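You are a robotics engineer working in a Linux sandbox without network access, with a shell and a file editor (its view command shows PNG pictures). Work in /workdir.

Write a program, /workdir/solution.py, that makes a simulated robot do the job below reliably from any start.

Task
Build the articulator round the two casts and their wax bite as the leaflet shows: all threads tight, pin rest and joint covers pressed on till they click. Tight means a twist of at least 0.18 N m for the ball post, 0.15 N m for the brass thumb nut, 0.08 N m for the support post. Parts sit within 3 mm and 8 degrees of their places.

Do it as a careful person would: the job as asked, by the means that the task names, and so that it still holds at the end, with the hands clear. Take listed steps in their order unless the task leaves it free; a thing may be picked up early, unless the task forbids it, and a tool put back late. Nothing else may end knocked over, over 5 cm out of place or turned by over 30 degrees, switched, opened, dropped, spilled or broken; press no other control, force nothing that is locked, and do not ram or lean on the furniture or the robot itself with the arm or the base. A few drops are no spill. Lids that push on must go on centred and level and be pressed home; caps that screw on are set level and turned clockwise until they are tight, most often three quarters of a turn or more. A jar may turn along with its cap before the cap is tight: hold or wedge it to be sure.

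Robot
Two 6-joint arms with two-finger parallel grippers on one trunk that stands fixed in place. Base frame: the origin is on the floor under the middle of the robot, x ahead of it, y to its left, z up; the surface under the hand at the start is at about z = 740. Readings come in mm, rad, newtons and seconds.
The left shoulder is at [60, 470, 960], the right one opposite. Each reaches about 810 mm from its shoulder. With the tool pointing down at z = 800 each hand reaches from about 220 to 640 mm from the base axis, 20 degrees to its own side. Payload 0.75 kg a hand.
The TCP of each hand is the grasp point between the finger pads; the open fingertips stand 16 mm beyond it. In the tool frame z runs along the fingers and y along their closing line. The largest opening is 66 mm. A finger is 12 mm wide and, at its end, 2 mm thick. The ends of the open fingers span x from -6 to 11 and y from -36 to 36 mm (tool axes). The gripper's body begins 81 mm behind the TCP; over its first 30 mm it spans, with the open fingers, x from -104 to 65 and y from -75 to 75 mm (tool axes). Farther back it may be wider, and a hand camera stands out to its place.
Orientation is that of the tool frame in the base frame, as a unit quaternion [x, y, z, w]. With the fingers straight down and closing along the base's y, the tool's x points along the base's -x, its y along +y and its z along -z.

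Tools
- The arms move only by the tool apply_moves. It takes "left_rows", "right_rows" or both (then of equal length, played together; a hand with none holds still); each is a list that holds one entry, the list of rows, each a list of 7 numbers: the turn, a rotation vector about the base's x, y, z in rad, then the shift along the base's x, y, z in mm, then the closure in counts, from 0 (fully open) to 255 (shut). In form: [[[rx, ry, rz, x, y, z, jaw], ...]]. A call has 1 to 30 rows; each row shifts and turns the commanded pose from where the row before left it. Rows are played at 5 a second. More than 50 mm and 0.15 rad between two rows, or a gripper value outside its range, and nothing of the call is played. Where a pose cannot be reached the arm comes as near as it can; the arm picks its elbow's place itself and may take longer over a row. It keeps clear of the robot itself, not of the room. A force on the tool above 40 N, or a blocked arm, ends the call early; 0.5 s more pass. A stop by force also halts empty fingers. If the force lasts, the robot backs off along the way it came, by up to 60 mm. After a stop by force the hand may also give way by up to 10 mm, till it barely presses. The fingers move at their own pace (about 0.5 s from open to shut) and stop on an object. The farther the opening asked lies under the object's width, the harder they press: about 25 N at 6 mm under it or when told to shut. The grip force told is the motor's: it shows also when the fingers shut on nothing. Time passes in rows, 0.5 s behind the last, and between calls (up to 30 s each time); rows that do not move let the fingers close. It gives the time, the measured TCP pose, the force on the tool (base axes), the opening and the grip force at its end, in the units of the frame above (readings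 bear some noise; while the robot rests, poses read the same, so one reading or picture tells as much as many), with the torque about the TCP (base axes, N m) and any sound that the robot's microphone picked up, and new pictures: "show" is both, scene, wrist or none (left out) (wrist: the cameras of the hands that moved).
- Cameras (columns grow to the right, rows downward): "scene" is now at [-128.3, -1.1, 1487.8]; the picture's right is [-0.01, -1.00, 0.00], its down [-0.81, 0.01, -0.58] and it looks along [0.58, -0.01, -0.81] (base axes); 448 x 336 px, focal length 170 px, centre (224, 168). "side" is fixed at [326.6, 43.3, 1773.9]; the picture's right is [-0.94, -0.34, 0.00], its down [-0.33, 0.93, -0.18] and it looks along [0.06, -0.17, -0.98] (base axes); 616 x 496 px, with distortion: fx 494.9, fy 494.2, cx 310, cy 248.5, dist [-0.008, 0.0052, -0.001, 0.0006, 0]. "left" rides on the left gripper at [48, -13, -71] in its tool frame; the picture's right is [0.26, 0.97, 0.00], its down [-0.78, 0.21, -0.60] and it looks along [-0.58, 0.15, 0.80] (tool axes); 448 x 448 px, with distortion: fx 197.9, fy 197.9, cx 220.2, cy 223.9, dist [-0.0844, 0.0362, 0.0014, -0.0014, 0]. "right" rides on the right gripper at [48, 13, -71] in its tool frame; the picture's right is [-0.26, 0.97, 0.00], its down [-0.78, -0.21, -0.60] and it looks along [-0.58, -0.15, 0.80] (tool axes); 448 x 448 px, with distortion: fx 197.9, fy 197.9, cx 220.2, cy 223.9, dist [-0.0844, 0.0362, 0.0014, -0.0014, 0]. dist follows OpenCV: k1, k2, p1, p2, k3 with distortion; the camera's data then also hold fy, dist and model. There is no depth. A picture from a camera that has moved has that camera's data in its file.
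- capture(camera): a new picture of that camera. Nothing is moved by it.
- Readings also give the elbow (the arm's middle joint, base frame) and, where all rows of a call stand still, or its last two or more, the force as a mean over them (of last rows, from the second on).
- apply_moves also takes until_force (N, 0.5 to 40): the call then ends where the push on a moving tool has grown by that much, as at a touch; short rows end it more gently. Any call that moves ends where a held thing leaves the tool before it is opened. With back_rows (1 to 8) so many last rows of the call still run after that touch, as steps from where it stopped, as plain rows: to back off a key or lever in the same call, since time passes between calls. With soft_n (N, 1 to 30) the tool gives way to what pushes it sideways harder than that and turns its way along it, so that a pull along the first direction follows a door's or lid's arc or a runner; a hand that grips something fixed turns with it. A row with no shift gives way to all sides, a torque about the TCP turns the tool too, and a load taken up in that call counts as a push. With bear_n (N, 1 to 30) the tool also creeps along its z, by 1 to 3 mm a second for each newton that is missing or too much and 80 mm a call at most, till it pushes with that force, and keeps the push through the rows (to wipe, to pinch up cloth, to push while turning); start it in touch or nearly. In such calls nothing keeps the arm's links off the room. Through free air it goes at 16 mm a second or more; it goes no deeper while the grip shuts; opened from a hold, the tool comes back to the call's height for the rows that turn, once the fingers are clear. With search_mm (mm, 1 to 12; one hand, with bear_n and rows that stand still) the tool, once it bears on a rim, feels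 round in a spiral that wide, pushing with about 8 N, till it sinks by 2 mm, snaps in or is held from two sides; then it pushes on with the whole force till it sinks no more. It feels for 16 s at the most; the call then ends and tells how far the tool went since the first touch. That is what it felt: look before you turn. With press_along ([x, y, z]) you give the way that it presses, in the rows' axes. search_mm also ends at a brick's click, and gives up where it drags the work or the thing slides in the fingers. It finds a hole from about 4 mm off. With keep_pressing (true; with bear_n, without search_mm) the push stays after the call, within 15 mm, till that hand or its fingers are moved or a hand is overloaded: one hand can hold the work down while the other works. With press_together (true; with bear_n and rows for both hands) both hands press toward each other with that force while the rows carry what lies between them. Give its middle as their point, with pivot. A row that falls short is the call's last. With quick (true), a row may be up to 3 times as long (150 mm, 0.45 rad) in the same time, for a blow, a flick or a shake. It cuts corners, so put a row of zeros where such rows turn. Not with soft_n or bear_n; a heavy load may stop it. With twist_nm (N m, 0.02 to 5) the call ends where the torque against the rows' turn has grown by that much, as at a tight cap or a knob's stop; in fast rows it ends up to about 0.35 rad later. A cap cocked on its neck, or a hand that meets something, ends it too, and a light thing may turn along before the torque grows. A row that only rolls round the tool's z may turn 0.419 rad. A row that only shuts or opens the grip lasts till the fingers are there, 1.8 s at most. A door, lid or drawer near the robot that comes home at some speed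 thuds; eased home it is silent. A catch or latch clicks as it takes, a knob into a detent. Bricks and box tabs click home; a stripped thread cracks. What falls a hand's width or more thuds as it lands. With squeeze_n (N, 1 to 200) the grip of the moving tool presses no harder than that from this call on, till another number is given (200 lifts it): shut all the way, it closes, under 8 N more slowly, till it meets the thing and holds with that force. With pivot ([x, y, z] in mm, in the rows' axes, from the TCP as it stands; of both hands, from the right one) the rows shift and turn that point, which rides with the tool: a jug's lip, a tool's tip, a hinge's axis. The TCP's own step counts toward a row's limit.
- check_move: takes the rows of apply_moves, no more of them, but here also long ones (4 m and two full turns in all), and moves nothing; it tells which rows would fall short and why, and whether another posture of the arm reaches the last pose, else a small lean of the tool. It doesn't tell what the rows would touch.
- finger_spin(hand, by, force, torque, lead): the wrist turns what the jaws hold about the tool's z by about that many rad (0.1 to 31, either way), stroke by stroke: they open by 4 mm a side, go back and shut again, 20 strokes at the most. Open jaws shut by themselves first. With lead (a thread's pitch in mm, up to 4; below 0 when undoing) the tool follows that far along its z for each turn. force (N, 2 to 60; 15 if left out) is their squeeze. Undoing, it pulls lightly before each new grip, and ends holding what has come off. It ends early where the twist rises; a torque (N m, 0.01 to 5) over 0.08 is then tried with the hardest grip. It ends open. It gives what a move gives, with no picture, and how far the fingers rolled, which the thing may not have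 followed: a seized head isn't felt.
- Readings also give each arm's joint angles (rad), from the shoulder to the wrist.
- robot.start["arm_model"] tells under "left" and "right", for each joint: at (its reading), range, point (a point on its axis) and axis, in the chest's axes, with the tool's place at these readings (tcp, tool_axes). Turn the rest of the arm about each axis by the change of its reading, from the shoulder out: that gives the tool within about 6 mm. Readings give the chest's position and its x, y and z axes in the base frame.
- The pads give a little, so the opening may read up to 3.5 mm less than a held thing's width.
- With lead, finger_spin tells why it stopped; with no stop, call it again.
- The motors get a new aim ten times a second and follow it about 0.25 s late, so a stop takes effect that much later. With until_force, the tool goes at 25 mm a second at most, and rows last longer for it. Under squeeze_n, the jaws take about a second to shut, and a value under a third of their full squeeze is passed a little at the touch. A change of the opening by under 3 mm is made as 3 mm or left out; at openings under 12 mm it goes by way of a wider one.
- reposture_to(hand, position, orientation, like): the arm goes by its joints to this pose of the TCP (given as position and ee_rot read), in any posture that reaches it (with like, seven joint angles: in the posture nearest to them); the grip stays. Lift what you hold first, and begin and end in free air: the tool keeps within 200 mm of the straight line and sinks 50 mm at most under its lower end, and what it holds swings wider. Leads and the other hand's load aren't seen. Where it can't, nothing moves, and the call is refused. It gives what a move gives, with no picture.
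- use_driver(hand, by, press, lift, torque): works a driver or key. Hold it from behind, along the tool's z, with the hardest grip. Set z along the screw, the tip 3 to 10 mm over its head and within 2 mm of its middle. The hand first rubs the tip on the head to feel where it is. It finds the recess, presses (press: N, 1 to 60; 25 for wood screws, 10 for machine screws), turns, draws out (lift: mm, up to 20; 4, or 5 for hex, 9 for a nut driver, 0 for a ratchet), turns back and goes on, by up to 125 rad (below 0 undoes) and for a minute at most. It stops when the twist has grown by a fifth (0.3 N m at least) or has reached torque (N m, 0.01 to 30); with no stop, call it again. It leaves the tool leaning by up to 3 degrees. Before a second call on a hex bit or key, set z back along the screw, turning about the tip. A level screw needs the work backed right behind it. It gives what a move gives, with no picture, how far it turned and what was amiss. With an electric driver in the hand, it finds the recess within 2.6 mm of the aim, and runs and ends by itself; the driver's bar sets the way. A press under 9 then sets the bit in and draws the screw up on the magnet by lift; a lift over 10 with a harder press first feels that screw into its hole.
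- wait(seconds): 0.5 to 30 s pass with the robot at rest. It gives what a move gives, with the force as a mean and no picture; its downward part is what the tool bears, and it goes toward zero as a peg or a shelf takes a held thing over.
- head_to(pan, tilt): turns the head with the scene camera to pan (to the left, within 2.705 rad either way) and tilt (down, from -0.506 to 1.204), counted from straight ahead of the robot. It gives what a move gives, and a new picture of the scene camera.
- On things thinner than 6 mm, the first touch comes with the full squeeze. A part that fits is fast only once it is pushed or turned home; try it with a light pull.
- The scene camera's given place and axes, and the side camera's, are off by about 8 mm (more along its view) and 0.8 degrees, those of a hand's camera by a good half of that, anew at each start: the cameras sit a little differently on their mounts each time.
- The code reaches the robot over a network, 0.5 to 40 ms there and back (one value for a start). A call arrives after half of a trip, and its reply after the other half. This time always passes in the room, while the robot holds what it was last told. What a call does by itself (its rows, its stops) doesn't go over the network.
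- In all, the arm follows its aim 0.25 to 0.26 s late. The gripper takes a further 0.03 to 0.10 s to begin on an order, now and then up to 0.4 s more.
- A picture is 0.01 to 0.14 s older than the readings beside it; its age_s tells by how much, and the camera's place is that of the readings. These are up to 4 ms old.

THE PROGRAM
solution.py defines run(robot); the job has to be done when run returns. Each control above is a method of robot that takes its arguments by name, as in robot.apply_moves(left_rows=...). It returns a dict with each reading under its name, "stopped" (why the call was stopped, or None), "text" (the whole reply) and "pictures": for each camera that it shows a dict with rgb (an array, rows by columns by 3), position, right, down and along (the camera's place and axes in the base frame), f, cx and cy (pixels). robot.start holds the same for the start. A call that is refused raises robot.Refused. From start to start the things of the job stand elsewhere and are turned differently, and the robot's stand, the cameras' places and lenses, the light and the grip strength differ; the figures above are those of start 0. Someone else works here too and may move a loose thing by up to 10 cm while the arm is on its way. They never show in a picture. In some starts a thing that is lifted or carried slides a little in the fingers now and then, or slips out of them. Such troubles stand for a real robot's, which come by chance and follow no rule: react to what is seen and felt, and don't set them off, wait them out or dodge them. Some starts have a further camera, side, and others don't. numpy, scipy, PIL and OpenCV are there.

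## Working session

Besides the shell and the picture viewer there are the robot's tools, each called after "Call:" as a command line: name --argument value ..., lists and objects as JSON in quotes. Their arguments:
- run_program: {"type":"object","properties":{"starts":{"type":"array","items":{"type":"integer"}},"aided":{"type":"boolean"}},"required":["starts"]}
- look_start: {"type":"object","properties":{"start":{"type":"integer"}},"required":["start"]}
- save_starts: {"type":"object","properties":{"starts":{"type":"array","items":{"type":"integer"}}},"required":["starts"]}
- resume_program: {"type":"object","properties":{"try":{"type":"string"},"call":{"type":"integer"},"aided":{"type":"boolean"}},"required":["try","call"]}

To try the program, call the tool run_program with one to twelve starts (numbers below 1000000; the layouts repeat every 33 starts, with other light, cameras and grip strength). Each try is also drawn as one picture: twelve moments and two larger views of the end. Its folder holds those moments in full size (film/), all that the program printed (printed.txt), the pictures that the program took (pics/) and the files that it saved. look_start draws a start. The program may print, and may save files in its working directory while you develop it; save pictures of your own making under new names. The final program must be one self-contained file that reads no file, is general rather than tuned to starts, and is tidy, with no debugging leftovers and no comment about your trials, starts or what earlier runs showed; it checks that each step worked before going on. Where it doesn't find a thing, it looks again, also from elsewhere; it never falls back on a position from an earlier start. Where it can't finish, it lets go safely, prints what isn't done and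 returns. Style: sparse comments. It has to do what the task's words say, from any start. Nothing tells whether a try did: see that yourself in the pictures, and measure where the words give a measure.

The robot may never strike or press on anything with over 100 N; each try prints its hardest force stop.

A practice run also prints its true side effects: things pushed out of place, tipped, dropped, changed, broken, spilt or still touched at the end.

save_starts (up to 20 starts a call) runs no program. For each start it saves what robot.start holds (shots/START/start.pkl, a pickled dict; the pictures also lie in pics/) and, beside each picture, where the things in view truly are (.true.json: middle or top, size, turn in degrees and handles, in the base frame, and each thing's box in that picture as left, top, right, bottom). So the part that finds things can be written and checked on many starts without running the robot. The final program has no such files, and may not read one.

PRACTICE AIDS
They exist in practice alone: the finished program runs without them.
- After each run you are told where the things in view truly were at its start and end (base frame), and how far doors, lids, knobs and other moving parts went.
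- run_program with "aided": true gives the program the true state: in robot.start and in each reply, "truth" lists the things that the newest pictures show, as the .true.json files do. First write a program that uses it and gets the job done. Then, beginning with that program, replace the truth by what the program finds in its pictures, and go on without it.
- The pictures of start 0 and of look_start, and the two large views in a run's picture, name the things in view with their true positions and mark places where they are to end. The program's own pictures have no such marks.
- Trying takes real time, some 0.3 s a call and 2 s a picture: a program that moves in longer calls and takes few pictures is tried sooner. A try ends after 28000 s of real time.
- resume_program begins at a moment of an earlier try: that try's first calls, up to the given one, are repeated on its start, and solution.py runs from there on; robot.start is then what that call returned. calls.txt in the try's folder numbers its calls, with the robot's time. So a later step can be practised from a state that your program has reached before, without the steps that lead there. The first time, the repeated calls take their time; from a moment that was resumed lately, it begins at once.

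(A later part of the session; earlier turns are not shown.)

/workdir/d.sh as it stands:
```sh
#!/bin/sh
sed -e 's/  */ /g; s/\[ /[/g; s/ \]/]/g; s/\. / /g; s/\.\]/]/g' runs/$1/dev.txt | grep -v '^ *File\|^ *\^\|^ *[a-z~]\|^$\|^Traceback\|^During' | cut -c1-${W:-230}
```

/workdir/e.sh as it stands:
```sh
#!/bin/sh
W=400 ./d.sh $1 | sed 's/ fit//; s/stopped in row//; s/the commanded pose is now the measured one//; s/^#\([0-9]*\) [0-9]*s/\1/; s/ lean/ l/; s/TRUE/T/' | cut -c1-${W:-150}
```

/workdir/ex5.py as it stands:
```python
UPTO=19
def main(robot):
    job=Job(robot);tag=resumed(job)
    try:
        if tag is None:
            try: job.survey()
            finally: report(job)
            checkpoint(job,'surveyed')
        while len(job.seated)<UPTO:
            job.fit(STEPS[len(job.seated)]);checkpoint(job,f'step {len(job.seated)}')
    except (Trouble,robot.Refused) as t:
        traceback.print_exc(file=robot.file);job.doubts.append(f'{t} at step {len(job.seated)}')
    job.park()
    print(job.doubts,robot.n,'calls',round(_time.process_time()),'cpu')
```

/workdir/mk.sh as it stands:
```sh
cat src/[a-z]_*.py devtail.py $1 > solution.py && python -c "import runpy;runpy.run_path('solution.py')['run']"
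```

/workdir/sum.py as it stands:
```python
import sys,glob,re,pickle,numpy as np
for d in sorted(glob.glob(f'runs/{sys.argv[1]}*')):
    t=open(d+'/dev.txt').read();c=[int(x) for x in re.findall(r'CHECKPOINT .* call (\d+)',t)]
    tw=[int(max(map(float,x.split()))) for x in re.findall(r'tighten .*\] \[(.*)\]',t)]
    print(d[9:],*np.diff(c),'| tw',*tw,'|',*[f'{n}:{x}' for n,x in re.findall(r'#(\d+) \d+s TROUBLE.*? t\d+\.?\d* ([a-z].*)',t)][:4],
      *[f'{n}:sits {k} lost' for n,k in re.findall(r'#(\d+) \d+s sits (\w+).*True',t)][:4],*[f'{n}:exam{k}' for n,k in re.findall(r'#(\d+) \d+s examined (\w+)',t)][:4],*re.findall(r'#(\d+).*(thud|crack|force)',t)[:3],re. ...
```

View /workdir/v/a.png

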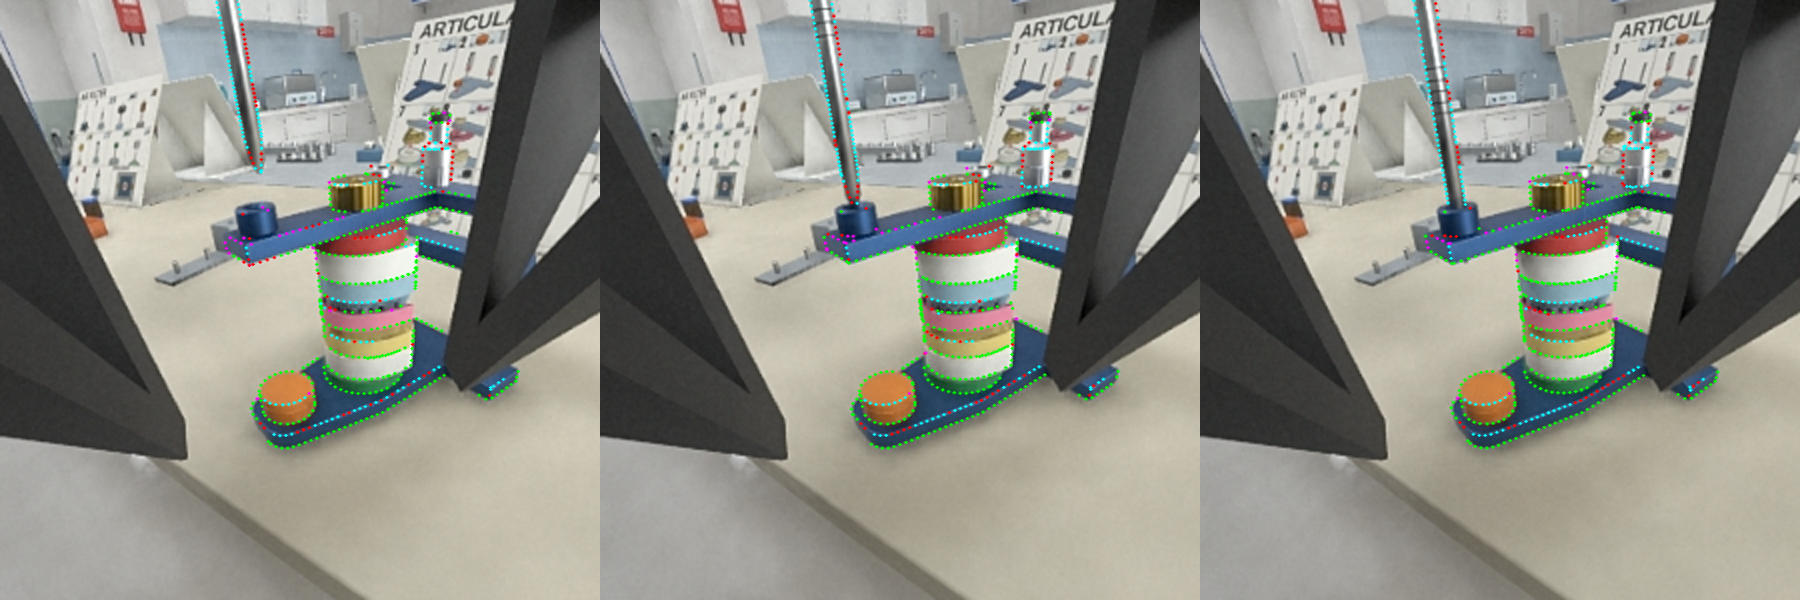

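```bash
cd /workdir && W=170 ./e.sh 027_start7 | sed -n '/lifted bar/,/SEATED bar/p' | sed 's/ bar [0-9.]* / /; s/ w2[0-9.]*//' | head -46; python sum.py 027 | cut -c1-150 | head -30
```

```text
168 lifted W[438 39 786.9] y70.8 t0.6 T[439 39 787] y-109 t1 r l19 F[9 12 -4]
171 over B[-0.5 65.1 112.7] y-179.8 t0.4 T[-0.1 64.1 112] y0 t0 r l18 F[1 1 2] 0.83 28.11 28.5
172 over B[-0.4 64.1 112] y-179.8 t0.3 T[-0.5 62.8 112] y0 t0 r l18 F[7 4 -4] 1.16 27.42 28.5
173 over B[0.8 65 111.6] y179.7 t0.3 T[1.2 63.7 111] y-1 t1 r l18 F[4 3 -4] 0.99 26.98 28.5
174 over B[1.1 64.8 112.9] y-179.7 t0.1 T[1.2 63.7 113] y0 t1 r l18 F[5 4 -3] 1.32 28.31 28.5
175 over B[-0.6 65.3 113.7] y-180.0 t0.1 T[-0.1 64.1 114] y0 t1 r l18 F[-6 -6 -1] 0.8 29.11 28.5
176 in B[-0.6 64.5 107.3] y-179.9 t0.2 T[-0.5 62.8 107] y0 t1 r l18 F[-0 -0 6] 0.88 22.75 20.0
177 in B[-0.8 64.8 107.1] y-179.9 t0.3 T[-0.5 62.8 107] y0 t1 r l19 F[-4 -3 12] 0.94 22.54 16.5
178 in B[2.1 64.3 115.6] y-179.9 t0.3 T[2.6 63.3 115] y0 t1 r l18 F[-2 -1 -6] 2.25 30.96 32.5
179 over B[-0.6 64.7 113.9] y179.6 t0.2 T[-1 63.6 114] y-1 t1 r l18 F[-5 -3 -1] 1.11 29.28 28.5
180 over B[-0.5 64.7 113] y179.7 t0.3 T[-0.5 62.8 113] y-1 t1 r l19 F[3 3 2] 1.0 28.38 28.5
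181 over B[1.4 65.6 111.8] y-179.7 t0.3 T[1.2 63.7 112] y0 t1 r l18 F[1 2 1] 1.82 27.16 28.5
182 over B[2.3 64.6 112.1] y-180.0 t0.7 T[2.6 63.3 112] y0 t1 r l18 F[-7 -6 -1] 2.22 27.52 28.5
183 over B[-0.8 65.2 113.2] y-179.9 t0.2 T[-1 63.6 113] y0 t1 r l19 F[-3 -2 1] 1.03 28.55 28.5
184 over B[-0.1 66.8 113.1] y179.5 t0.1 T[0.3 65.5 113] y-1 t1 r l18 F[-0 -1 -0] 2.3 28.51 28.5
185 in B[-0.6 66 106.9] y180.0 t0.2 T[-0.6 65 107] y0 t1 r l19 F[2 1 2] 1.21 22.34 20.0
186 in B[-0.6 66.1 103.5] y-180.0 t0.2 T[-0.6 65 103] y0 t1 r l19 F[2 1 3] 1.33 18.86 16.5
187 in B[-0.6 66.2 96.8] y-179.8 t0.2 T[-0.6 65 97] y0 t1 r l18 F[1 -0 2] 1.47 12.19 10.5
188 in B[-1.1 66.4 95.9] y-179.8 t0.3 T[-0.6 65 96] y0 t1 r l19 F[-4 -5 18] 2.04 11.27 2.5
189 in B[1.3 64.6 97.6] y-180.0 t0.5 T[1.7 62.9 97] y0 t1 r l18 F[6 3 -5] 1.34 12.97 15.27
190 over B[1.6 64.6 100] y-179.8 t0.5 T[1.2 63.7 100] y0 t1 r l18 F[3 2 -4] 1.86 15.4 16.27
191 over B[-0.2 65.5 101.1] y-179.9 t0.1 T[-0.1 64.1 101] y0 t1 r l19 F[5 3 -3] 0.4 16.53 16.27
192 in B[-0.6 66.1 95.9] y-179.7 t0.2 T[-0.6 65 96] y0 t1 r l19 F[1 -1 10] 0.86 11.26 7.77
193 in B[-0.7 66.2 95.8] y-179.7 t0.3 T[-0.6 65 96] y0 t1 r l19 F[-3 -3 14] 0.98 11.17 4.27
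194 in B[2 64.8 115.2] y-179.7 t0.4 T[2.1 64.2 115] y0 t1 r l18 F[-2 0 -6] 2.03 30.57 32.5
195 over B[1 63.3 114.7] y179.9 t0.2 T[0.8 62.4 114] y-1 t1 r l18 F[-4 -4 0] 2.04 30.14 28.5
196 over B[0.8 63.5 112.2] y179.9 t0.4 T[0.8 62.4 112] y-1 t1 r l18 F[-6 -6 -1] 1.74 27.58 28.5
197 over B[-0.4 64.8 112.3] y179.4 t0.1 T[-1 63.6 112] y-1 t1 r l19 F[-4 -3 -0] 0.61 27.68 28.5
198 in B[-2.9 65.1 108] y179.7 t0.7 T[-3.2 63.5 108] y-1 t2 r l19 F[2 2 5] 2.71 23.39 20.0
199 in B[-5.2 65.3 108] y179.7 t1.4 T[-4.6 63.9 108] y-1 t2 r l20 F[2 1 6] 5.05 23.37 16.5
200 in B[0.2 63.3 115.1] y179.8 t0.1 T[-0 61.9 115] y-1 t2 r l19 F[-0 -0 -6] 1.37 30.54 32.5
201 over B[0.4 63.2 114.4] y-179.5 t0.6 T[-0 61.9 114] y0 t2 r l19 F[-5 -3 0] 2.02 29.77 28.5
202 over B[-0.5 66.7 113.6] y-179.3 t0.4 T[-0.6 65 113] y0 t2 r l20 F[5 4 -4] 2.4 28.98 28.5
203 over B[0.3 65.3 113.9] y-179.6 t0.3 T[-0.1 64.1 114] y0 t1 r l20 F[7 8 -3] 0.91 29.34 28.5
204 over B[1.9 65.1 112.6] y-179.5 t0.1 T[1.2 63.7 112] y0 t1 r l19 F[7 6 -3] 0.82 27.97 28.5
205 in B[-0.1 66.1 107.9] y-179.3 t0.4 T[-0.6 65 108] y0 t2 r l20 F[2 2 3] 1.67 23.29 20.0
206 in B[-1 66.2 107.6] y-179.4 t0.9 T[-0.6 65 108] y0 t2 r l20 F[1 -1 14] 2.31 22.99 16.5
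207 in B[3.2 64.7 116] y-179.7 t0.2 T[3.5 63.8 115] y0 t2 r l19 F[-0 -1 -5] 2.37 31.37 32.5
208 over B[1.7 65.2 111.8] y179.5 t0.6 T[1.2 63.7 112] y-1 t1 r l19 F[-8 -5 -0] 2.56 27.2 28.5
209 over B[-1 65 113.3] y179.5 t0.3 T[-1 63.6 113] y-1 t2 r l20 F[-8 -6 -1] 0.72 28.65 28.5
210 over B[-2.4 66.1 113.2] y179.6 t0.5 T[-2.8 64.9 113] y-1 t2 r l20 F[3 3 2] 1.91 28.54 28.5
211 over B[-0.4 65.8 112.2] y179.4 t0.2 T[-0.6 65 112] y-1 t1 r l20 F[0 1 0] 0.54 27.59 28.5
212 in B[-2.8 66.9 108.2] y178.9 t0.7 T[-3.3 65.8 108] y-1 t1 r l21 F[4 1 10] 2.83 23.58 20.0
213 in B[-3.9 66.5 108.3] y179.3 t1.0 T[-4.2 65.3 108] y-1 t2 r l21 F[2 1 11] 3.28 23.7 16.5
214 in B[2.1 64.4 114.5] y179.2 t0.4 T[1.7 62.9 114] y-1 t2 r l20 F[-2 -2 -6] 3.23 29.96 32.5
215 over B[0.3 63.5 113] y-179.3 t0.3 T[-0 61.9 113] y0 t2 r l20 F[-3 -2 1] 0.29 28.45 28.5
start1 30 74 34 26 | tw | 234:the ball was not found again 290:the ball was not found again 346:the ball was not found again 402:the ball was not foun
start13 26 70 44 21 80 74 25 17 24 16 18 16 14 44 103 69 64 | tw 26 28 22 19 | 760:lost sight of the cover over its seat 785:lost sight of the cover o
start15 30 74 45 17 69 96 17 19 16 17 17 13 18 32 131 96 39 20 19 | tw 27 8 23 15 29 16 | 
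start17 33 74 42 22 75 95 18 16 19 19 16 17 21 39 111 57 30 25 20 | tw 27 13 35 22 12 | 
start18 16 85 45 22 85 80 18 17 15 18 17 12 23 33 109 83 39 22 21 | tw 30 26 37 16 | [] ['ball off [ -0. -12.] 0', 'bar off [ 2. -9.] -1', 'arm off [ 
start19 29 104 | tw | 186:the pillar could not be gripped 208:the pillar could not be gripped 232:the pillar could not be gripped 255:the pillar could
start2 22 125 45 19 76 76 26 25 17 14 | tw 26 24 | 89:the base slipped out 463:the upper cannot be got at 465:the upper cannot be got at 467:the upper
start3 30 73 48 25 97 88 34 17 18 17 20 19 19 39 116 87 50 | tw 12 33 24 24 16 | 826:lost sight of the cover over its seat 845:lost sight of the cover
start5 23 88 44 19 74 75 16 17 16 16 16 19 19 34 115 68 33 21 18 | tw 22 27 20 15 | 
start6 16 104 47 20 75 69 22 17 17 17 15 16 20 37 107 66 29 20 20 | tw 29 26 25 14 | 60:the ball slipped out 71:examball 88:examball 
start7 28 68 42 101 75 70 25 18 17 17 14 16 17 36 115 71 30 22 21 | tw 27 33 32 17 | 58:the ball slipped out 224:the bar would not go on 65:examball 
start9 19 75 44 49 93 73 26 20 19 19 20 14 15 39 113 78 30 23 16 | tw 4 27 25 25 13 | 
```

```bash
cd /workdir && sh mk.sh ex5.py && rm -rf src_029 && cp -r src src_029 && rm -rf runs/025*/pics runs/026*/pics && df -h . | tail -1 && python -m pyflakes solution.py 2>/dev/null | head
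```

```text
/dev/vda        252G  4.0G   78G   5% /
```

Call:
run_program --starts '[41,43,45,54,55,57,58,59,61,62,64,65]' --aided true

```text
start 41: the program ran to its end; ended at 2274 s after 940 calls; force stops 0; side effects: none; picture: runs/029_start41/film.png
truly, at the start (base frame, mm): articulator base middle [506.0, -162.0, 794.0], turned -95.0 degrees; pillar middle [528.0, 185.0, 781.0], turned -90.0 degrees; pillar middle [476.0, 185.0, 781.0], turned -90.0 degrees; cross bar middle [400.0, 37.0, 746.0], turned -106.0 degrees; green mounting plate middle [349.0, -412.0, 747.0], turned -80.0 degrees; plaster block middle [568.0, -308.0, 751.0], turned -87.0 degrees; lower cast middle [490.0, -389.0, 752.0], turned -77.0 degrees; wax bite middle [378.0, -301.0, 745.0], turned -56.0 degrees; upper cast middle [458.0, -298.0, 754.0], turned -88.0 degrees; plaster block middle [504.0, -504.0, 751.0], turned -99.0 degrees; red mounting plate middle [621.0, -436.0, 756.0], turned -88.0 degrees; upper arm middle [587.0, 63.0, 751.0], turned -90.0 degrees; guide pin middle [579.0, 186.0, 812.0], turned -90.0 degrees; ball post middle [475.0, 6.0, 758.0], turned -90.0 degrees; ball post middle [317.0, -133.0, 758.0], turned -89.0 degrees; pin rest middle [344.0, -205.0, 748.0], turned -102.0 degrees
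truly, at the end (base frame, mm): articulator base middle [364.0, -110.0, 794.0], turned -130.0 degrees; pillar middle [380.0, -195.0, 790.0], turned 158.0 degrees; pillar middle [451.0, -111.0, 790.0], turned -158.0 degrees; cross bar middle [416.0, -152.0, 831.0], turned -130.0 degrees; green mounting plate middle [365.0, -111.0, 762.0], turned -131.0 degrees; plaster block middle [366.0, -111.0, 844.0], turned -133.0 degrees; lower cast middle [365.0, -112.0, 794.0], turned -133.0 degrees; wax bite middle [362.0, -109.0, 807.0], turned -132.0 degrees; upper cast middle [365.0, -111.0, 823.0], turned -133.0 degrees; plaster block middle [365.0, -112.0, 776.0], turned -132.0 degrees; red mounting plate middle [366.0, -111.0, 866.0], turned -133.0 degrees; upper arm middle [367.0, -112.0, 871.0], turned -130.0 degrees; guide pin middle [318.0, -71.0, 837.0], turned -130.0 degrees; ball post middle [380.0, -195.0, 855.0], turned -124.0 degrees; ball post middle [451.0, -111.0, 855.0], turned -100.0 degrees; pin rest middle [318.0, -71.0, 763.0], turned -165.0 degrees
[] 940 calls 186 cpu

start 43: the program ran to its end; ended at 2314 s after 947 calls; force stops 0; side effects: none; picture: runs/029_start43/film.png
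truly, at the start (base frame, mm): articulator base middle [497.0, -148.0, 794.0], turned -85.0 degrees; pillar middle [528.0, 185.0, 781.0], turned -90.0 degrees; pillar middle [476.0, 185.0, 781.0], turned -90.0 degrees; cross bar middle [438.0, 45.0, 746.0], turned -56.0 degrees; green mounting plate middle [376.0, -419.0, 747.0], turned -70.0 degrees; plaster block middle [583.0, -326.0, 751.0], turned -94.0 degrees; lower cast middle [487.0, -421.0, 752.0], turned -94.0 degrees; wax bite middle [392.0, -320.0, 745.0], turned -80.0 degrees; upper cast middle [491.0, -297.0, 754.0], turned -71.0 degrees; plaster block middle [470.0, -534.0, 751.0], turned -92.0 degrees; red mounting plate middle [604.0, -433.0, 756.0], turned -67.0 degrees; upper arm middle [603.0, 42.0, 751.0], turned -87.0 degrees; guide pin middle [579.0, 186.0, 812.0], turned -90.0 degrees; ball post middle [337.0, -67.0, 758.0], turned -62.0 degrees; ball post middle [375.0, -156.0, 758.0], turned -93.0 degrees; pin rest middle [362.0, -235.0, 748.0], turned -75.0 degrees
truly, at the end (base frame, mm): articulator base middle [371.0, -94.0, 794.0], turned -121.0 degrees; pillar middle [400.0, -175.0, 790.0], turned -157.0 degrees; pillar middle [456.0, -81.0, 790.0], turned -149.0 degrees; cross bar middle [428.0, -127.0, 831.0], turned -121.0 degrees; green mounting plate middle [372.0, -96.0, 762.0], turned -121.0 degrees; plaster block middle [372.0, -95.0, 844.0], turned -120.0 degrees; lower cast middle [372.0, -96.0, 794.0], turned -121.0 degrees; wax bite middle [368.0, -93.0, 807.0], turned -121.0 degrees; upper cast middle [372.0, -95.0, 823.0], turned -120.0 degrees; plaster block middle [372.0, -96.0, 776.0], turned -121.0 degrees; red mounting plate middle [373.0, -95.0, 866.0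], turned 61.0 degrees; upper arm middle [375.0, -96.0, 871.0], turned -121.0 degrees; guide pin middle [320.0, -63.0, 837.0], turned -123.0 degrees; ball post middle [400.0, -176.0, 855.0], turned -94.0 degrees; ball post middle [457.0, -81.0, 855.0], turned -43.0 degrees; pin rest middle [319.0, -63.0, 763.0], turned -111.0 degrees
[] 947 calls 213 cpu

start 45: the program ran to its end; ended at 2059 s after 856 calls; force stops 0; side effects: none; picture: runs/029_start45/film.png
truly, at the start (base frame, mm): articulator base middle [480.0, -196.0, 794.0], turned -95.0 degrees; pillar middle [528.0, 185.0, 781.0], turned -90.0 degrees; pillar middle [476.0, 185.0, 781.0], turned -90.0 degrees; cross bar middle [366.0, 12.0, 746.0], turned -105.0 degrees; green mounting plate middle [383.0, -434.0, 747.0], turned -95.0 degrees; plaster block middle [563.0, -327.0, 751.0], turned -88.0 degrees; lower cast middle [479.0, -416.0, 752.0], turned -99.0 degrees; wax bite middle [354.0, -327.0, 745.0], turned -76.0 degrees; upper cast middle [473.0, -337.0, 754.0], turned -87.0 degrees; plaster block middle [466.0, -535.0, 751.0], turned -80.0 degrees; red mounting plate middle [591.0, -451.0, 756.0], turned -104.0 degrees; upper arm middle [509.0, 10.0, 751.0], turned -106.0 degrees; guide pin middle [579.0, 186.0, 812.0], turned -90.0 degrees; ball post middle [355.0, -95.0, 758.0], turned -90.0 degrees; ball post middle [325.0, -147.0, 758.0], turned -83.0 degrees; pin rest middle [332.0, -232.0, 748.0], turned -82.0 degrees
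truly, at the end (base frame, mm): articulator base middle [383.0, -129.0, 794.0], turned -115.0 degrees; pillar middle [420.0, -207.0, 790.0], turned -171.0 degrees; pillar middle [467.0, -108.0, 790.0], turned -150.0 degrees; cross bar middle [444.0, -157.0, 831.0], turned -116.0 degrees; green mounting plate middle [384.0, -130.0, 762.0], turned -115.0 degrees; plaster block middle [384.0, -129.0, 844.0], turned -116.0 degrees; lower cast middle [383.0, -130.0, 794.0], turned -115.0 degrees; wax bite middle [379.0, -128.0, 807.0], turned -115.0 degrees; upper cast middle [384.0, -130.0, 823.0], turned -115.0 degrees; plaster block middle [384.0, -130.0, 776.0], turned -115.0 degrees; red mounting plate middle [384.0, -129.0, 866.0], turned -116.0 degrees; upper arm middle [387.0, -129.0, 871.0], turned -116.0 degrees; guide pin middle [329.0, -102.0, 837.0], turned -160.0 degrees; ball post middle [420.0, -207.0, 855.0], turned 168.0 degrees; ball post middle [467.0, -108.0, 855.0], turned -92.0 degrees; pin rest middle [328.0, -104.0, 763.0], turned -112.0 degrees
[] 856 calls 183 cpu

start 54: the program ran to its end; ended at 1920 s after 776 calls; force stops 0; side effects: none; picture: runs/029_start54/film.png
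truly, at the start (base frame, mm): articulator base middle [515.0, -151.0, 794.0], turned -61.0 degrees; pillar middle [528.0, 185.0, 781.0], turned -90.0 degrees; pillar middle [476.0, 185.0, 781.0], turned -90.0 degrees; cross bar middle [396.0, 58.0, 746.0], turned -74.0 degrees; green mounting plate middle [380.0, -415.0, 747.0], turned -90.0 degrees; plaster block middle [558.0, -324.0, 751.0], turned -89.0 degrees; lower cast middle [455.0, -396.0, 752.0], turned -101.0 degrees; wax bite middle [354.0, -308.0, 745.0], turned -106.0 degrees; upper cast middle [451.0, -301.0, 754.0], turned -92.0 degrees; plaster block middle [494.0, -531.0, 751.0], turned -65.0 degrees; red mounting plate middle [592.0, -418.0, 756.0], turned -96.0 degrees; upper arm middle [547.0, 63.0, 751.0], turned -98.0 degrees; guide pin middle [579.0, 186.0, 812.0], turned -90.0 degrees; ball post middle [326.0, -89.0, 758.0], turned -83.0 degrees; ball post middle [376.0, -59.0, 758.0], turned -94.0 degrees; pin rest middle [342.0, -236.0, 748.0], turned -96.0 degrees
truly, at the end (base frame, mm): articulator base middle [398.0, -144.0, 794.0], turned -103.0 degrees; pillar middle [451.0, -212.0, 790.0], turned -147.0 degrees; pillar middle [475.0, -105.0, 790.0], turned -167.0 degrees; cross bar middle [463.0, -158.0, 831.0], turned -103.0 degrees; green mounting plate middle [399.0, -145.0, 762.0], turned -103.0 degrees; plaster block middle [400.0, -144.0, 844.0], turned -103.0 degrees; lower cast middle [399.0, -145.0, 794.0], turned -103.0 degrees; wax bite middle [394.0, -143.0, 807.0], turned -103.0 degrees; upper cast middle [399.0, -144.0, 823.0], turned -103.0 degrees; plaster block middle [399.0, -145.0, 776.0], turned -103.0 degrees; red mounting plate middle [399.0, -144.0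, 866.0], turned -104.0 degrees; upper arm middle [402.0, -143.0, 871.0], turned -103.0 degrees; guide pin middle [340.0, -129.0, 837.0], turned -111.0 degrees; ball post middle [451.0, -212.0, 855.0], turned -93.0 degrees; ball post middle [475.0, -105.0, 855.0], turned -118.0 degrees; pin rest middle [339.0, -131.0, 763.0], turned 161.0 degrees
[] 776 calls 169 cpu

start 55: the program ran to its end; ended at 1996 s after 810 calls; force stops 0; side effects: none; picture: runs/029_start55/film.png
truly, at the start (base frame, mm): articulator base middle [504.0, -157.0, 794.0], turned -85.0 degrees; pillar middle [528.0, 185.0, 781.0], turned -90.0 degrees; pillar middle [476.0, 185.0, 781.0], turned -90.0 degrees; cross bar middle [409.0, 25.0, 746.0], turned -114.0 degrees; green mounting plate middle [333.0, -439.0, 747.0], turned -100.0 degrees; plaster block middle [565.0, -330.0, 751.0], turned -104.0 degrees; lower cast middle [486.0, -418.0, 752.0], turned -97.0 degrees; wax bite middle [357.0, -316.0, 745.0], turned -112.0 degrees; upper cast middle [460.0, -328.0, 754.0], turned -94.0 degrees; plaster block middle [477.0, -503.0, 751.0], turned -72.0 degrees; red mounting plate middle [582.0, -427.0, 756.0], turned -70.0 degrees; upper arm middle [563.0, 53.0, 751.0], turned -88.0 degrees; guide pin middle [579.0, 186.0, 812.0], turned -90.0 degrees; ball post middle [373.0, -99.0, 758.0], turned -75.0 degrees; ball post middle [380.0, -164.0, 758.0], turned -56.0 degrees; pin rest middle [320.0, -222.0, 748.0], turned -100.0 degrees
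truly, at the end (base frame, mm): articulator base middle [376.0, -101.0, 794.0], turned -120.0 degrees; pillar middle [406.0, -182.0, 790.0], turned 177.0 degrees; pillar middle [462.0, -88.0, 790.0], turned -149.0 degrees; cross bar middle [434.0, -134.0, 831.0], turned -120.0 degrees; green mounting plate middle [378.0, -103.0, 762.0], turned -120.0 degrees; plaster block middle [377.0, -104.0, 844.0], turned -121.0 degrees; lower cast middle [378.0, -104.0, 794.0], turned -120.0 degrees; wax bite middle [374.0, -101.0, 807.0], turned -120.0 degrees; upper cast middle [377.0, -104.0, 823.0], turned -121.0 degrees; plaster block middle [377.0, -103.0, 776.0], turned -120.0 degrees; red mounting plate middle [378.0, -104.0, 866.0], turned 59.0 degrees; upper arm middle [379.0, -103.0, 871.0], turned -121.0 degrees; guide pin middle [324.0, -71.0, 837.0], turned -118.0 degrees; ball post middle [461.0, -88.0, 855.0], turned -68.0 degrees; ball post middle [406.0, -182.0, 855.0], turned -32.0 degrees; pin rest middle [324.0, -71.0, 763.0], turned -142.0 degrees
[] 810 calls 180 cpu

start 57: the program ran to its end; ended at 2221 s after 923 calls; force stops 0; side effects: none; picture: runs/029_start57/film.png
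truly, at the start (base frame, mm): articulator base middle [485.0, -186.0, 794.0], turned -91.0 degrees; pillar middle [528.0, 185.0, 781.0], turned -90.0 degrees; pillar middle [476.0, 185.0, 781.0], turned -90.0 degrees; cross bar middle [379.0, 57.0, 746.0], turned -117.0 degrees; green mounting plate middle [325.0, -396.0, 747.0], turned -91.0 degrees; plaster block middle [566.0, -324.0, 751.0], turned -77.0 degrees; lower cast middle [495.0, -433.0, 752.0], turned -95.0 degrees; wax bite middle [373.0, -318.0, 745.0], turned -81.0 degrees; upper cast middle [459.0, -335.0, 754.0], turned -93.0 degrees; plaster block middle [511.0, -541.0, 751.0], turned -80.0 degrees; red mounting plate middle [614.0, -415.0, 756.0], turned -92.0 degrees; upper arm middle [557.0, 2.0, 751.0], turned -103.0 degrees; guide pin middle [579.0, 186.0, 812.0], turned -90.0 degrees; ball post middle [394.0, -80.0, 758.0], turned -94.0 degrees; ball post middle [334.0, -83.0, 758.0], turned -75.0 degrees; pin rest middle [326.0, -179.0, 748.0], turned -102.0 degrees
truly, at the end (base frame, mm): articulator base middle [367.0, -98.0, 794.0], turned -131.0 degrees; pillar middle [382.0, -183.0, 790.0], turned -114.0 degrees; pillar middle [453.0, -99.0, 790.0], turned -161.0 degrees; cross bar middle [417.0, -141.0, 831.0], turned -131.0 degrees; green mounting plate middle [368.0, -99.0, 762.0], turned -131.0 degrees; plaster block middle [368.0, -100.0, 844.0], turned -133.0 degrees; lower cast middle [368.0, -100.0, 794.0], turned -132.0 degrees; wax bite middle [365.0, -97.0, 807.0], turned -132.0 degrees; upper cast middle [368.0, -100.0, 823.0], turned -133.0 degrees; plaster block middle [368.0, -100.0, 776.0], turned -131.0 degrees; red mounting plate middle [368.0, -100.0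, 866.0], turned -133.0 degrees; upper arm middle [369.0, -100.0, 871.0], turned -130.0 degrees; guide pin middle [321.0, -59.0, 837.0], turned -122.0 degrees; ball post middle [382.0, -183.0, 855.0], turned -102.0 degrees; ball post middle [453.0, -100.0, 855.0], turned -65.0 degrees; pin rest middle [321.0, -59.0, 763.0], turned -155.0 degrees
[] 923 calls 194 cpu

start 58: the program ran to its end; ended at 2000 s after 823 calls; force stops 0; side effects: none; picture: runs/029_start58/film.png
truly, at the start (base frame, mm): articulator base middle [490.0, -185.0, 794.0], turned -90.0 degrees; pillar middle [528.0, 185.0, 781.0], turned -90.0 degrees; pillar middle [476.0, 185.0, 781.0], turned -90.0 degrees; cross bar middle [357.0, 89.0, 746.0], turned -65.0 degrees; green mounting plate middle [412.0, -395.0, 747.0], turned -95.0 degrees; plaster block middle [577.0, -334.0, 751.0], turned -91.0 degrees; lower cast middle [496.0, -420.0, 752.0], turned -98.0 degrees; wax bite middle [354.0, -290.0, 745.0], turned -81.0 degrees; upper cast middle [485.0, -313.0, 754.0], turned -67.0 degrees; plaster block middle [487.0, -514.0, 751.0], turned -72.0 degrees; red mounting plate middle [615.0, -436.0, 756.0], turned -96.0 degrees; upper arm middle [523.0, -21.0, 751.0], turned -93.0 degrees; guide pin middle [579.0, 186.0, 812.0], turned -90.0 degrees; ball post middle [408.0, -28.0, 758.0], turned -102.0 degrees; ball post middle [337.0, -85.0, 758.0], turned -62.0 degrees; pin rest middle [350.0, -220.0, 748.0], turned -100.0 degrees
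truly, at the end (base frame, mm): articulator base middle [377.0, -98.0, 794.0], turned -128.0 degrees; pillar middle [396.0, -182.0, 790.0], turned -166.0 degrees; pillar middle [463.0, -96.0, 790.0], turned -145.0 degrees; cross bar middle [429.0, -139.0, 831.0], turned -128.0 degrees; green mounting plate middle [378.0, -100.0, 762.0], turned -130.0 degrees; plaster block middle [380.0, -98.0, 844.0], turned -135.0 degrees; lower cast middle [379.0, -99.0, 794.0], turned -132.0 degrees; wax bite middle [376.0, -96.0, 807.0], turned -134.0 degrees; upper cast middle [379.0, -99.0, 823.0], turned -134.0 degrees; plaster block middle [378.0, -100.0, 776.0], turned -131.0 degrees; red mounting plate middle [379.0, -99.0, 866.0], turned -135.0 degrees; upper arm middle [381.0, -99.0, 871.0], turned -129.0 degrees; guide pin middle [331.0, -60.0, 837.0], turned -131.0 degrees; ball post middle [395.0, -183.0, 855.0], turned -150.0 degrees; ball post middle [463.0, -96.0, 855.0], turned -100.0 degrees; pin rest middle [330.0, -61.0, 763.0], turned -166.0 degrees
[] 823 calls 170 cpu

start 59: the program ran to its end; ended at 2054 s after 854 calls; force stops 0; side effects: none; picture: runs/029_start59/film.png
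truly, at the start (base frame, mm): articulator base middle [583.0, -137.0, 794.0], turned -75.0 degrees; pillar middle [528.0, 185.0, 781.0], turned -90.0 degrees; pillar middle [476.0, 185.0, 781.0], turned -90.0 degrees; cross bar middle [356.0, 74.0, 746.0], turned -102.0 degrees; green mounting plate middle [341.0, -434.0, 747.0], turned -70.0 degrees; plaster block middle [572.0, -324.0, 751.0], turned -99.0 degrees; lower cast middle [485.0, -408.0, 752.0], turned -95.0 degrees; wax bite middle [353.0, -248.0, 745.0], turned -127.0 degrees; upper cast middle [472.0, -330.0, 754.0], turned -83.0 degrees; plaster block middle [492.0, -493.0, 751.0], turned -98.0 degrees; red mounting plate middle [579.0, -424.0, 756.0], turned -98.0 degrees; upper arm middle [521.0, 43.0, 751.0], turned -87.0 degrees; guide pin middle [579.0, 186.0, 812.0], turned -90.0 degrees; ball post middle [404.0, -55.0, 758.0], turned -103.0 degrees; ball post middle [393.0, -171.0, 758.0], turned -85.0 degrees; pin rest middle [448.0, -156.0, 748.0], turned -85.0 degrees
truly, at the end (base frame, mm): articulator base middle [383.0, -132.0, 794.0], turned -92.0 degrees; pillar middle [447.0, -190.0, 790.0], turned -107.0 degrees; pillar middle [452.0, -81.0, 790.0], turned -153.0 degrees; cross bar middle [449.0, -135.0, 831.0], turned -93.0 degrees; green mounting plate middle [384.0, -133.0, 762.0], turned -94.0 degrees; plaster block middle [384.0, -132.0, 844.0], turned -99.0 degrees; lower cast middle [384.0, -133.0, 794.0], turned -96.0 degrees; wax bite middle [380.0, -132.0, 807.0], turned -97.0 degrees; upper cast middle [384.0, -133.0, 823.0], turned -99.0 degrees; plaster block middle [384.0, -133.0, 776.0], turned -95.0 degrees; red mounting plate middle [384.0, -133.0, 866.0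], turned -99.0 degrees; upper arm middle [385.0, -133.0, 871.0], turned -92.0 degrees; guide pin middle [322.0, -131.0, 837.0], turned -93.0 degrees; ball post middle [447.0, -190.0, 855.0], turned -131.0 degrees; ball post middle [451.0, -80.0, 855.0], turned -74.0 degrees; pin rest middle [322.0, -130.0, 763.0], turned -103.0 degrees
[] 854 calls 174 cpu

start 61: the program ran to its end; ended at 2032 s after 829 calls; force stops 0; side effects: none; picture: runs/029_start61/film.png
truly, at the start (base frame, mm): articulator base middle [520.0, -157.0, 794.0], turned -96.0 degrees; pillar middle [528.0, 185.0, 781.0], turned -90.0 degrees; pillar middle [476.0, 185.0, 781.0], turned -90.0 degrees; cross bar middle [342.0, 67.0, 746.0], turned -112.0 degrees; green mounting plate middle [363.0, -455.0, 747.0], turned -108.0 degrees; plaster block middle [582.0, -336.0, 751.0], turned -97.0 degrees; lower cast middle [477.0, -425.0, 752.0], turned -75.0 degrees; wax bite middle [347.0, -338.0, 745.0], turned -126.0 degrees; upper cast middle [487.0, -330.0, 754.0], turned -82.0 degrees; plaster block middle [506.0, -515.0, 751.0], turned -111.0 degrees; red mounting plate middle [628.0, -444.0, 756.0], turned -123.0 degrees; upper arm middle [515.0, 39.0, 751.0], turned -58.0 degrees; guide pin middle [579.0, 186.0, 812.0], turned -90.0 degrees; ball post middle [346.0, -96.0, 758.0], turned -70.0 degrees; ball post middle [314.0, -159.0, 758.0], turned -89.0 degrees; pin rest middle [385.0, -232.0, 748.0], turned -102.0 degrees
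truly, at the end (base frame, mm): articulator base middle [356.0, -104.0, 794.0], turned -138.0 degrees; pillar middle [359.0, -190.0, 790.0], turned -162.0 degrees; pillar middle [441.0, -117.0, 790.0], turned -165.0 degrees; cross bar middle [400.0, -152.0, 831.0], turned -138.0 degrees; green mounting plate middle [356.0, -105.0, 762.0], turned -139.0 degrees; plaster block middle [356.0, -105.0, 844.0], turned -141.0 degrees; lower cast middle [356.0, -106.0, 794.0], turned -141.0 degrees; wax bite middle [353.0, -102.0, 807.0], turned -141.0 degrees; upper cast middle [356.0, -104.0, 823.0], turned -141.0 degrees; plaster block middle [356.0, -105.0, 776.0], turned -140.0 degrees; red mounting plate middle [356.0, -105.0, 866.0], turned -141.0 degrees; upper arm middle [358.0, -106.0, 871.0], turned -137.0 degrees; guide pin middle [316.0, -59.0, 837.0], turned -119.0 degrees; ball post middle [359.0, -190.0, 855.0], turned -102.0 degrees; ball post middle [441.0, -116.0, 855.0], turned -103.0 degrees; pin rest middle [315.0, -59.0, 763.0], turned -139.0 degrees
[] 829 calls 181 cpu

start 62: the program ran to its end; ended at 2471 s after 1029 calls; force stops 0; side effects: none; picture: runs/029_start62/film.png
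truly, at the start (base frame, mm): articulator base middle [500.0, -150.0, 794.0], turned -81.0 degrees; pillar middle [528.0, 185.0, 781.0], turned -90.0 degrees; pillar middle [476.0, 185.0, 781.0], turned -90.0 degrees; cross bar middle [368.0, 50.0, 746.0], turned -78.0 degrees; green mounting plate middle [352.0, -420.0, 747.0], turned -100.0 degrees; plaster block middle [570.0, -320.0, 751.0], turned -90.0 degrees; lower cast middle [492.0, -427.0, 752.0], turned -78.0 degrees; wax bite middle [390.0, -287.0, 745.0], turned -60.0 degrees; upper cast middle [498.0, -294.0, 754.0], turned -86.0 degrees; plaster block middle [511.0, -536.0, 751.0], turned -96.0 degrees; red mounting plate middle [609.0, -444.0, 756.0], turned -80.0 degrees; upper arm middle [543.0, 63.0, 751.0], turned -80.0 degrees; guide pin middle [579.0, 186.0, 812.0], turned -90.0 degrees; ball post middle [317.0, -88.0, 758.0], turned -99.0 degrees; ball post middle [373.0, -109.0, 758.0], turned -63.0 degrees; pin rest middle [327.0, -175.0, 748.0], turned -99.0 degrees
truly, at the end (base frame, mm): articulator base middle [384.0, -134.0, 794.0], turned -98.0 degrees; pillar middle [443.0, -197.0, 790.0], turned 154.0 degrees; pillar middle [458.0, -89.0, 790.0], turned -157.0 degrees; cross bar middle [450.0, -142.0, 831.0], turned -98.0 degrees; green mounting plate middle [386.0, -134.0, 762.0], turned -98.0 degrees; plaster block middle [384.0, -135.0, 844.0], turned -100.0 degrees; lower cast middle [385.0, -135.0, 794.0], turned -99.0 degrees; wax bite middle [380.0, -134.0, 807.0], turned -99.0 degrees; upper cast middle [385.0, -134.0, 823.0], turned -99.0 degrees; plaster block middle [385.0, -135.0, 776.0], turned -99.0 degrees; red mounting plate middle [384.0, -135.0, 866.0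], turned -99.0 degrees; upper arm middle [387.0, -135.0, 871.0], turned -98.0 degrees; guide pin middle [324.0, -127.0, 837.0], turned -165.0 degrees; ball post middle [458.0, -89.0, 855.0], turned -73.0 degrees; ball post middle [443.0, -198.0, 855.0], turned -91.0 degrees; pin rest middle [324.0, -126.0, 763.0], turned -136.0 degrees
[] 1029 calls 215 cpu

start 64: the program ran to its end; ended at 1993 s after 814 calls; force stops 0; side effects: none; picture: runs/029_start64/film.png
truly, at the start (base frame, mm): articulator base middle [530.0, -123.0, 794.0], turned -94.0 degrees; pillar middle [528.0, 185.0, 781.0], turned -90.0 degrees; pillar middle [476.0, 185.0, 781.0], turned -90.0 degrees; cross bar middle [362.0, 52.0, 746.0], turned -93.0 degrees; green mounting plate middle [363.0, -403.0, 747.0], turned -76.0 degrees; plaster block middle [580.0, -253.0, 751.0], turned -95.0 degrees; lower cast middle [470.0, -409.0, 752.0], turned -88.0 degrees; wax bite middle [337.0, -292.0, 745.0], turned -88.0 degrees; upper cast middle [473.0, -286.0, 754.0], turned -65.0 degrees; plaster block middle [460.0, -518.0, 751.0], turned -121.0 degrees; red mounting plate middle [558.0, -379.0, 756.0], turned -94.0 degrees; upper arm middle [503.0, 74.0, 751.0], turned -98.0 degrees; guide pin middle [579.0, 186.0, 812.0], turned -90.0 degrees; ball post middle [339.0, -98.0, 758.0], turned -91.0 degrees; ball post middle [319.0, -151.0, 758.0], turned -75.0 degrees; pin rest middle [380.0, -189.0, 748.0], turned -65.0 degrees
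truly, at the end (base frame, mm): articulator base middle [382.0, -112.0, 794.0], turned -123.0 degrees; pillar middle [408.0, -193.0, 790.0], turned -142.0 degrees; pillar middle [468.0, -101.0, 790.0], turned -165.0 degrees; cross bar middle [437.0, -147.0, 831.0], turned -123.0 degrees; green mounting plate middle [383.0, -113.0, 762.0], turned -124.0 degrees; plaster block middle [383.0, -113.0, 844.0], turned -130.0 degrees; lower cast middle [383.0, -113.0, 794.0], turned -128.0 degrees; wax bite middle [379.0, -110.0, 807.0], turned -129.0 degrees; upper cast middle [383.0, -113.0, 823.0], turned -130.0 degrees; plaster block middle [383.0, -113.0, 776.0], turned -127.0 degrees; red mounting plate middle [383.0, -113.0, 866.0], turned -130.0 degrees; upper arm middle [384.0, -114.0, 871.0], turned -123.0 degrees; guide pin middle [332.0, -79.0, 837.0], turned -109.0 degrees; ball post middle [468.0, -102.0, 855.0], turned -128.0 degrees; ball post middle [408.0, -194.0, 855.0], turned -84.0 degrees; pin rest middle [331.0, -79.0, 763.0], turned -65.0 degrees
[] 814 calls 162 cpu

start 65: the program ran to its end; ended at 2063 s after 857 calls; force stops 0; side effects: none; picture: runs/029_start65/film.png
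truly, at the start (base frame, mm): articulator base middle [497.0, -160.0, 794.0], turned -84.0 degrees; pillar middle [528.0, 185.0, 781.0], turned -90.0 degrees; pillar middle [476.0, 185.0, 781.0], turned -90.0 degrees; cross bar middle [379.0, 45.0, 746.0], turned -115.0 degrees; green mounting plate middle [378.0, -446.0, 747.0], turned -91.0 degrees; plaster block middle [556.0, -313.0, 751.0], turned -103.0 degrees; lower cast middle [451.0, -396.0, 752.0], turned -90.0 degrees; wax bite middle [382.0, -337.0, 745.0], turned -97.0 degrees; upper cast middle [460.0, -300.0, 754.0], turned -105.0 degrees; plaster block middle [455.0, -542.0, 751.0], turned -114.0 degrees; red mounting plate middle [569.0, -397.0, 756.0], turned -87.0 degrees; upper arm middle [562.0, 16.0, 751.0], turned -91.0 degrees; guide pin middle [579.0, 186.0, 812.0], turned -90.0 degrees; ball post middle [333.0, -102.0, 758.0], turned -107.0 degrees; ball post middle [363.0, -154.0, 758.0], turned -58.0 degrees; pin rest middle [354.0, -242.0, 748.0], turned -62.0 degrees
truly, at the end (base frame, mm): articulator base middle [377.0, -100.0, 794.0], turned -130.0 degrees; pillar middle [392.0, -184.0, 790.0], turned -129.0 degrees; pillar middle [463.0, -100.0, 790.0], turned -164.0 degrees; cross bar middle [428.0, -142.0, 831.0], turned -131.0 degrees; green mounting plate middle [378.0, -101.0, 762.0], turned -131.0 degrees; plaster block middle [378.0, -102.0, 844.0], turned -132.0 degrees; lower cast middle [378.0, -102.0, 794.0], turned -132.0 degrees; wax bite middle [375.0, -99.0, 807.0], turned -132.0 degrees; upper cast middle [378.0, -102.0, 823.0], turned -132.0 degrees; plaster block middle [378.0, -102.0, 776.0], turned -131.0 degrees; red mounting plate middle [378.0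, -101.0, 866.0], turned -131.0 degrees; upper arm middle [379.0, -101.0, 871.0], turned -130.0 degrees; guide pin middle [330.0, -60.0, 837.0], turned -132.0 degrees; ball post middle [392.0, -185.0, 855.0], turned -124.0 degrees; ball post middle [463.0, -101.0, 855.0], turned -72.0 degrees; pin rest middle [331.0, -61.0, 763.0], turned -118.0 degrees
[] 857 calls 189 cpu
```

```bash
cd /workdir; python sum.py 029 | cut -c1-170; cat t18.py; python t18.py 029 2>&1 | cut -c1-200
```

```text
start41 40 103 40 66 68 115 36 23 20 20 17 18 19 37 116 66 76 21 19 | tw 26 13 28 23 18 | 99:the pillar slipped out 117:lost sight of the pillar over its seat 106:exampil
start43 35 103 43 49 66 77 24 16 20 18 20 17 22 79 113 84 81 37 23 | tw 27 30 24 14 | 115:lost sight of the pillar over its seat 580:lost sight of the arm over its seat 
start45 62 72 45 18 96 72 18 18 17 19 20 17 16 35 105 66 74 21 19 | tw 19 33 28 23 13 | [] ['pin off [-12.   1.] 0', 'pillar off [-11.  -2.] 0', 'pillar off [-11.  -1.] 0
start54 23 66 44 16 77 74 24 19 15 16 15 15 17 42 100 80 76 19 18 | tw 22 22 34 13 | 
start55 19 97 40 49 65 70 20 16 18 13 17 15 21 36 104 76 74 18 22 | tw 27 28 28 16 | 
start57 36 80 46 128 73 74 17 18 18 17 20 17 16 37 107 75 74 31 19 | tw 31 25 22 15 | 250:the bar would not go on 
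start58 29 63 43 47 74 69 18 20 18 21 16 20 21 38 112 79 73 22 20 | tw 29 29 19 14 | 
start59 45 81 45 19 71 95 19 23 18 23 17 18 16 38 110 78 75 23 20 | tw 27 17 28 21 15 | 
start61 21 78 45 16 75 77 20 17 17 16 18 21 20 35 113 68 79 30 17 | tw 27 29 32 15 | 
start62 32 104 44 53 72 80 132 31 23 16 15 15 16 55 116 67 74 23 19 | tw 27 23 20 15 | 80:the ball slipped out 139:the base slipped out 493:the green would not go on 699:
start64 21 86 44 47 70 81 16 21 15 20 18 16 15 34 97 72 79 20 22 | tw 26 25 24 22 | [] ['pin off [ 9. -4.] 0']
start65 29 81 43 19 70 92 19 36 17 21 15 17 21 34 108 96 74 22 19 | tw 30 20 25 22 12 | 383:the plaster slipped out 
from dev import *
import sys,re
for name in sys.argv[1:]:
    r=Run(name);txt=open(r.d+'/dev.txt').read()
    a=int(re.search(r'step 14 call (\d+)',txt)[1]) if 'step 14 call' in txt else r.off+1;m=re.search(r'step 15 call (\d+)',txt);b=int(m[1]) if m else a+130
    s=name+' ';last=None
    for n in range(a,min(b+1,len(r.log)+r.off)):
        nm,kw,o=r.log[n-r.off];tb=r.truth(n,'base');t=r.truth(n,'red')
        if t and tb:
            ys=[round(wrap((x['yaw']-tb[0]['yaw'])*DEG,np.pi/2 if k=='red' else np.pi)/DEG) for k in('green','lower','upper','red','arm') for x in r.truth(n,k)[:1]]
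            if last is None or len(ys)!=len(last) or np.abs(np.subtract(ys,last)).max()>1: s+=f"{n}{'S' if 'twist_nm' in kw else ''}{'!' if o['stopped'] else ''} F{o['right_ft_force'][2]:.0f} {ys} ".replace(', ',',');last=ys
    print(s,'END',ys)
029 640 F-4 [-1,-3,-3,-3,0] 668S F15 [-1,-3,-4,-5,0] 726 F8 [-1,-3,-3,-3,1]  END [-1, -3, -3, -3, 0]
```

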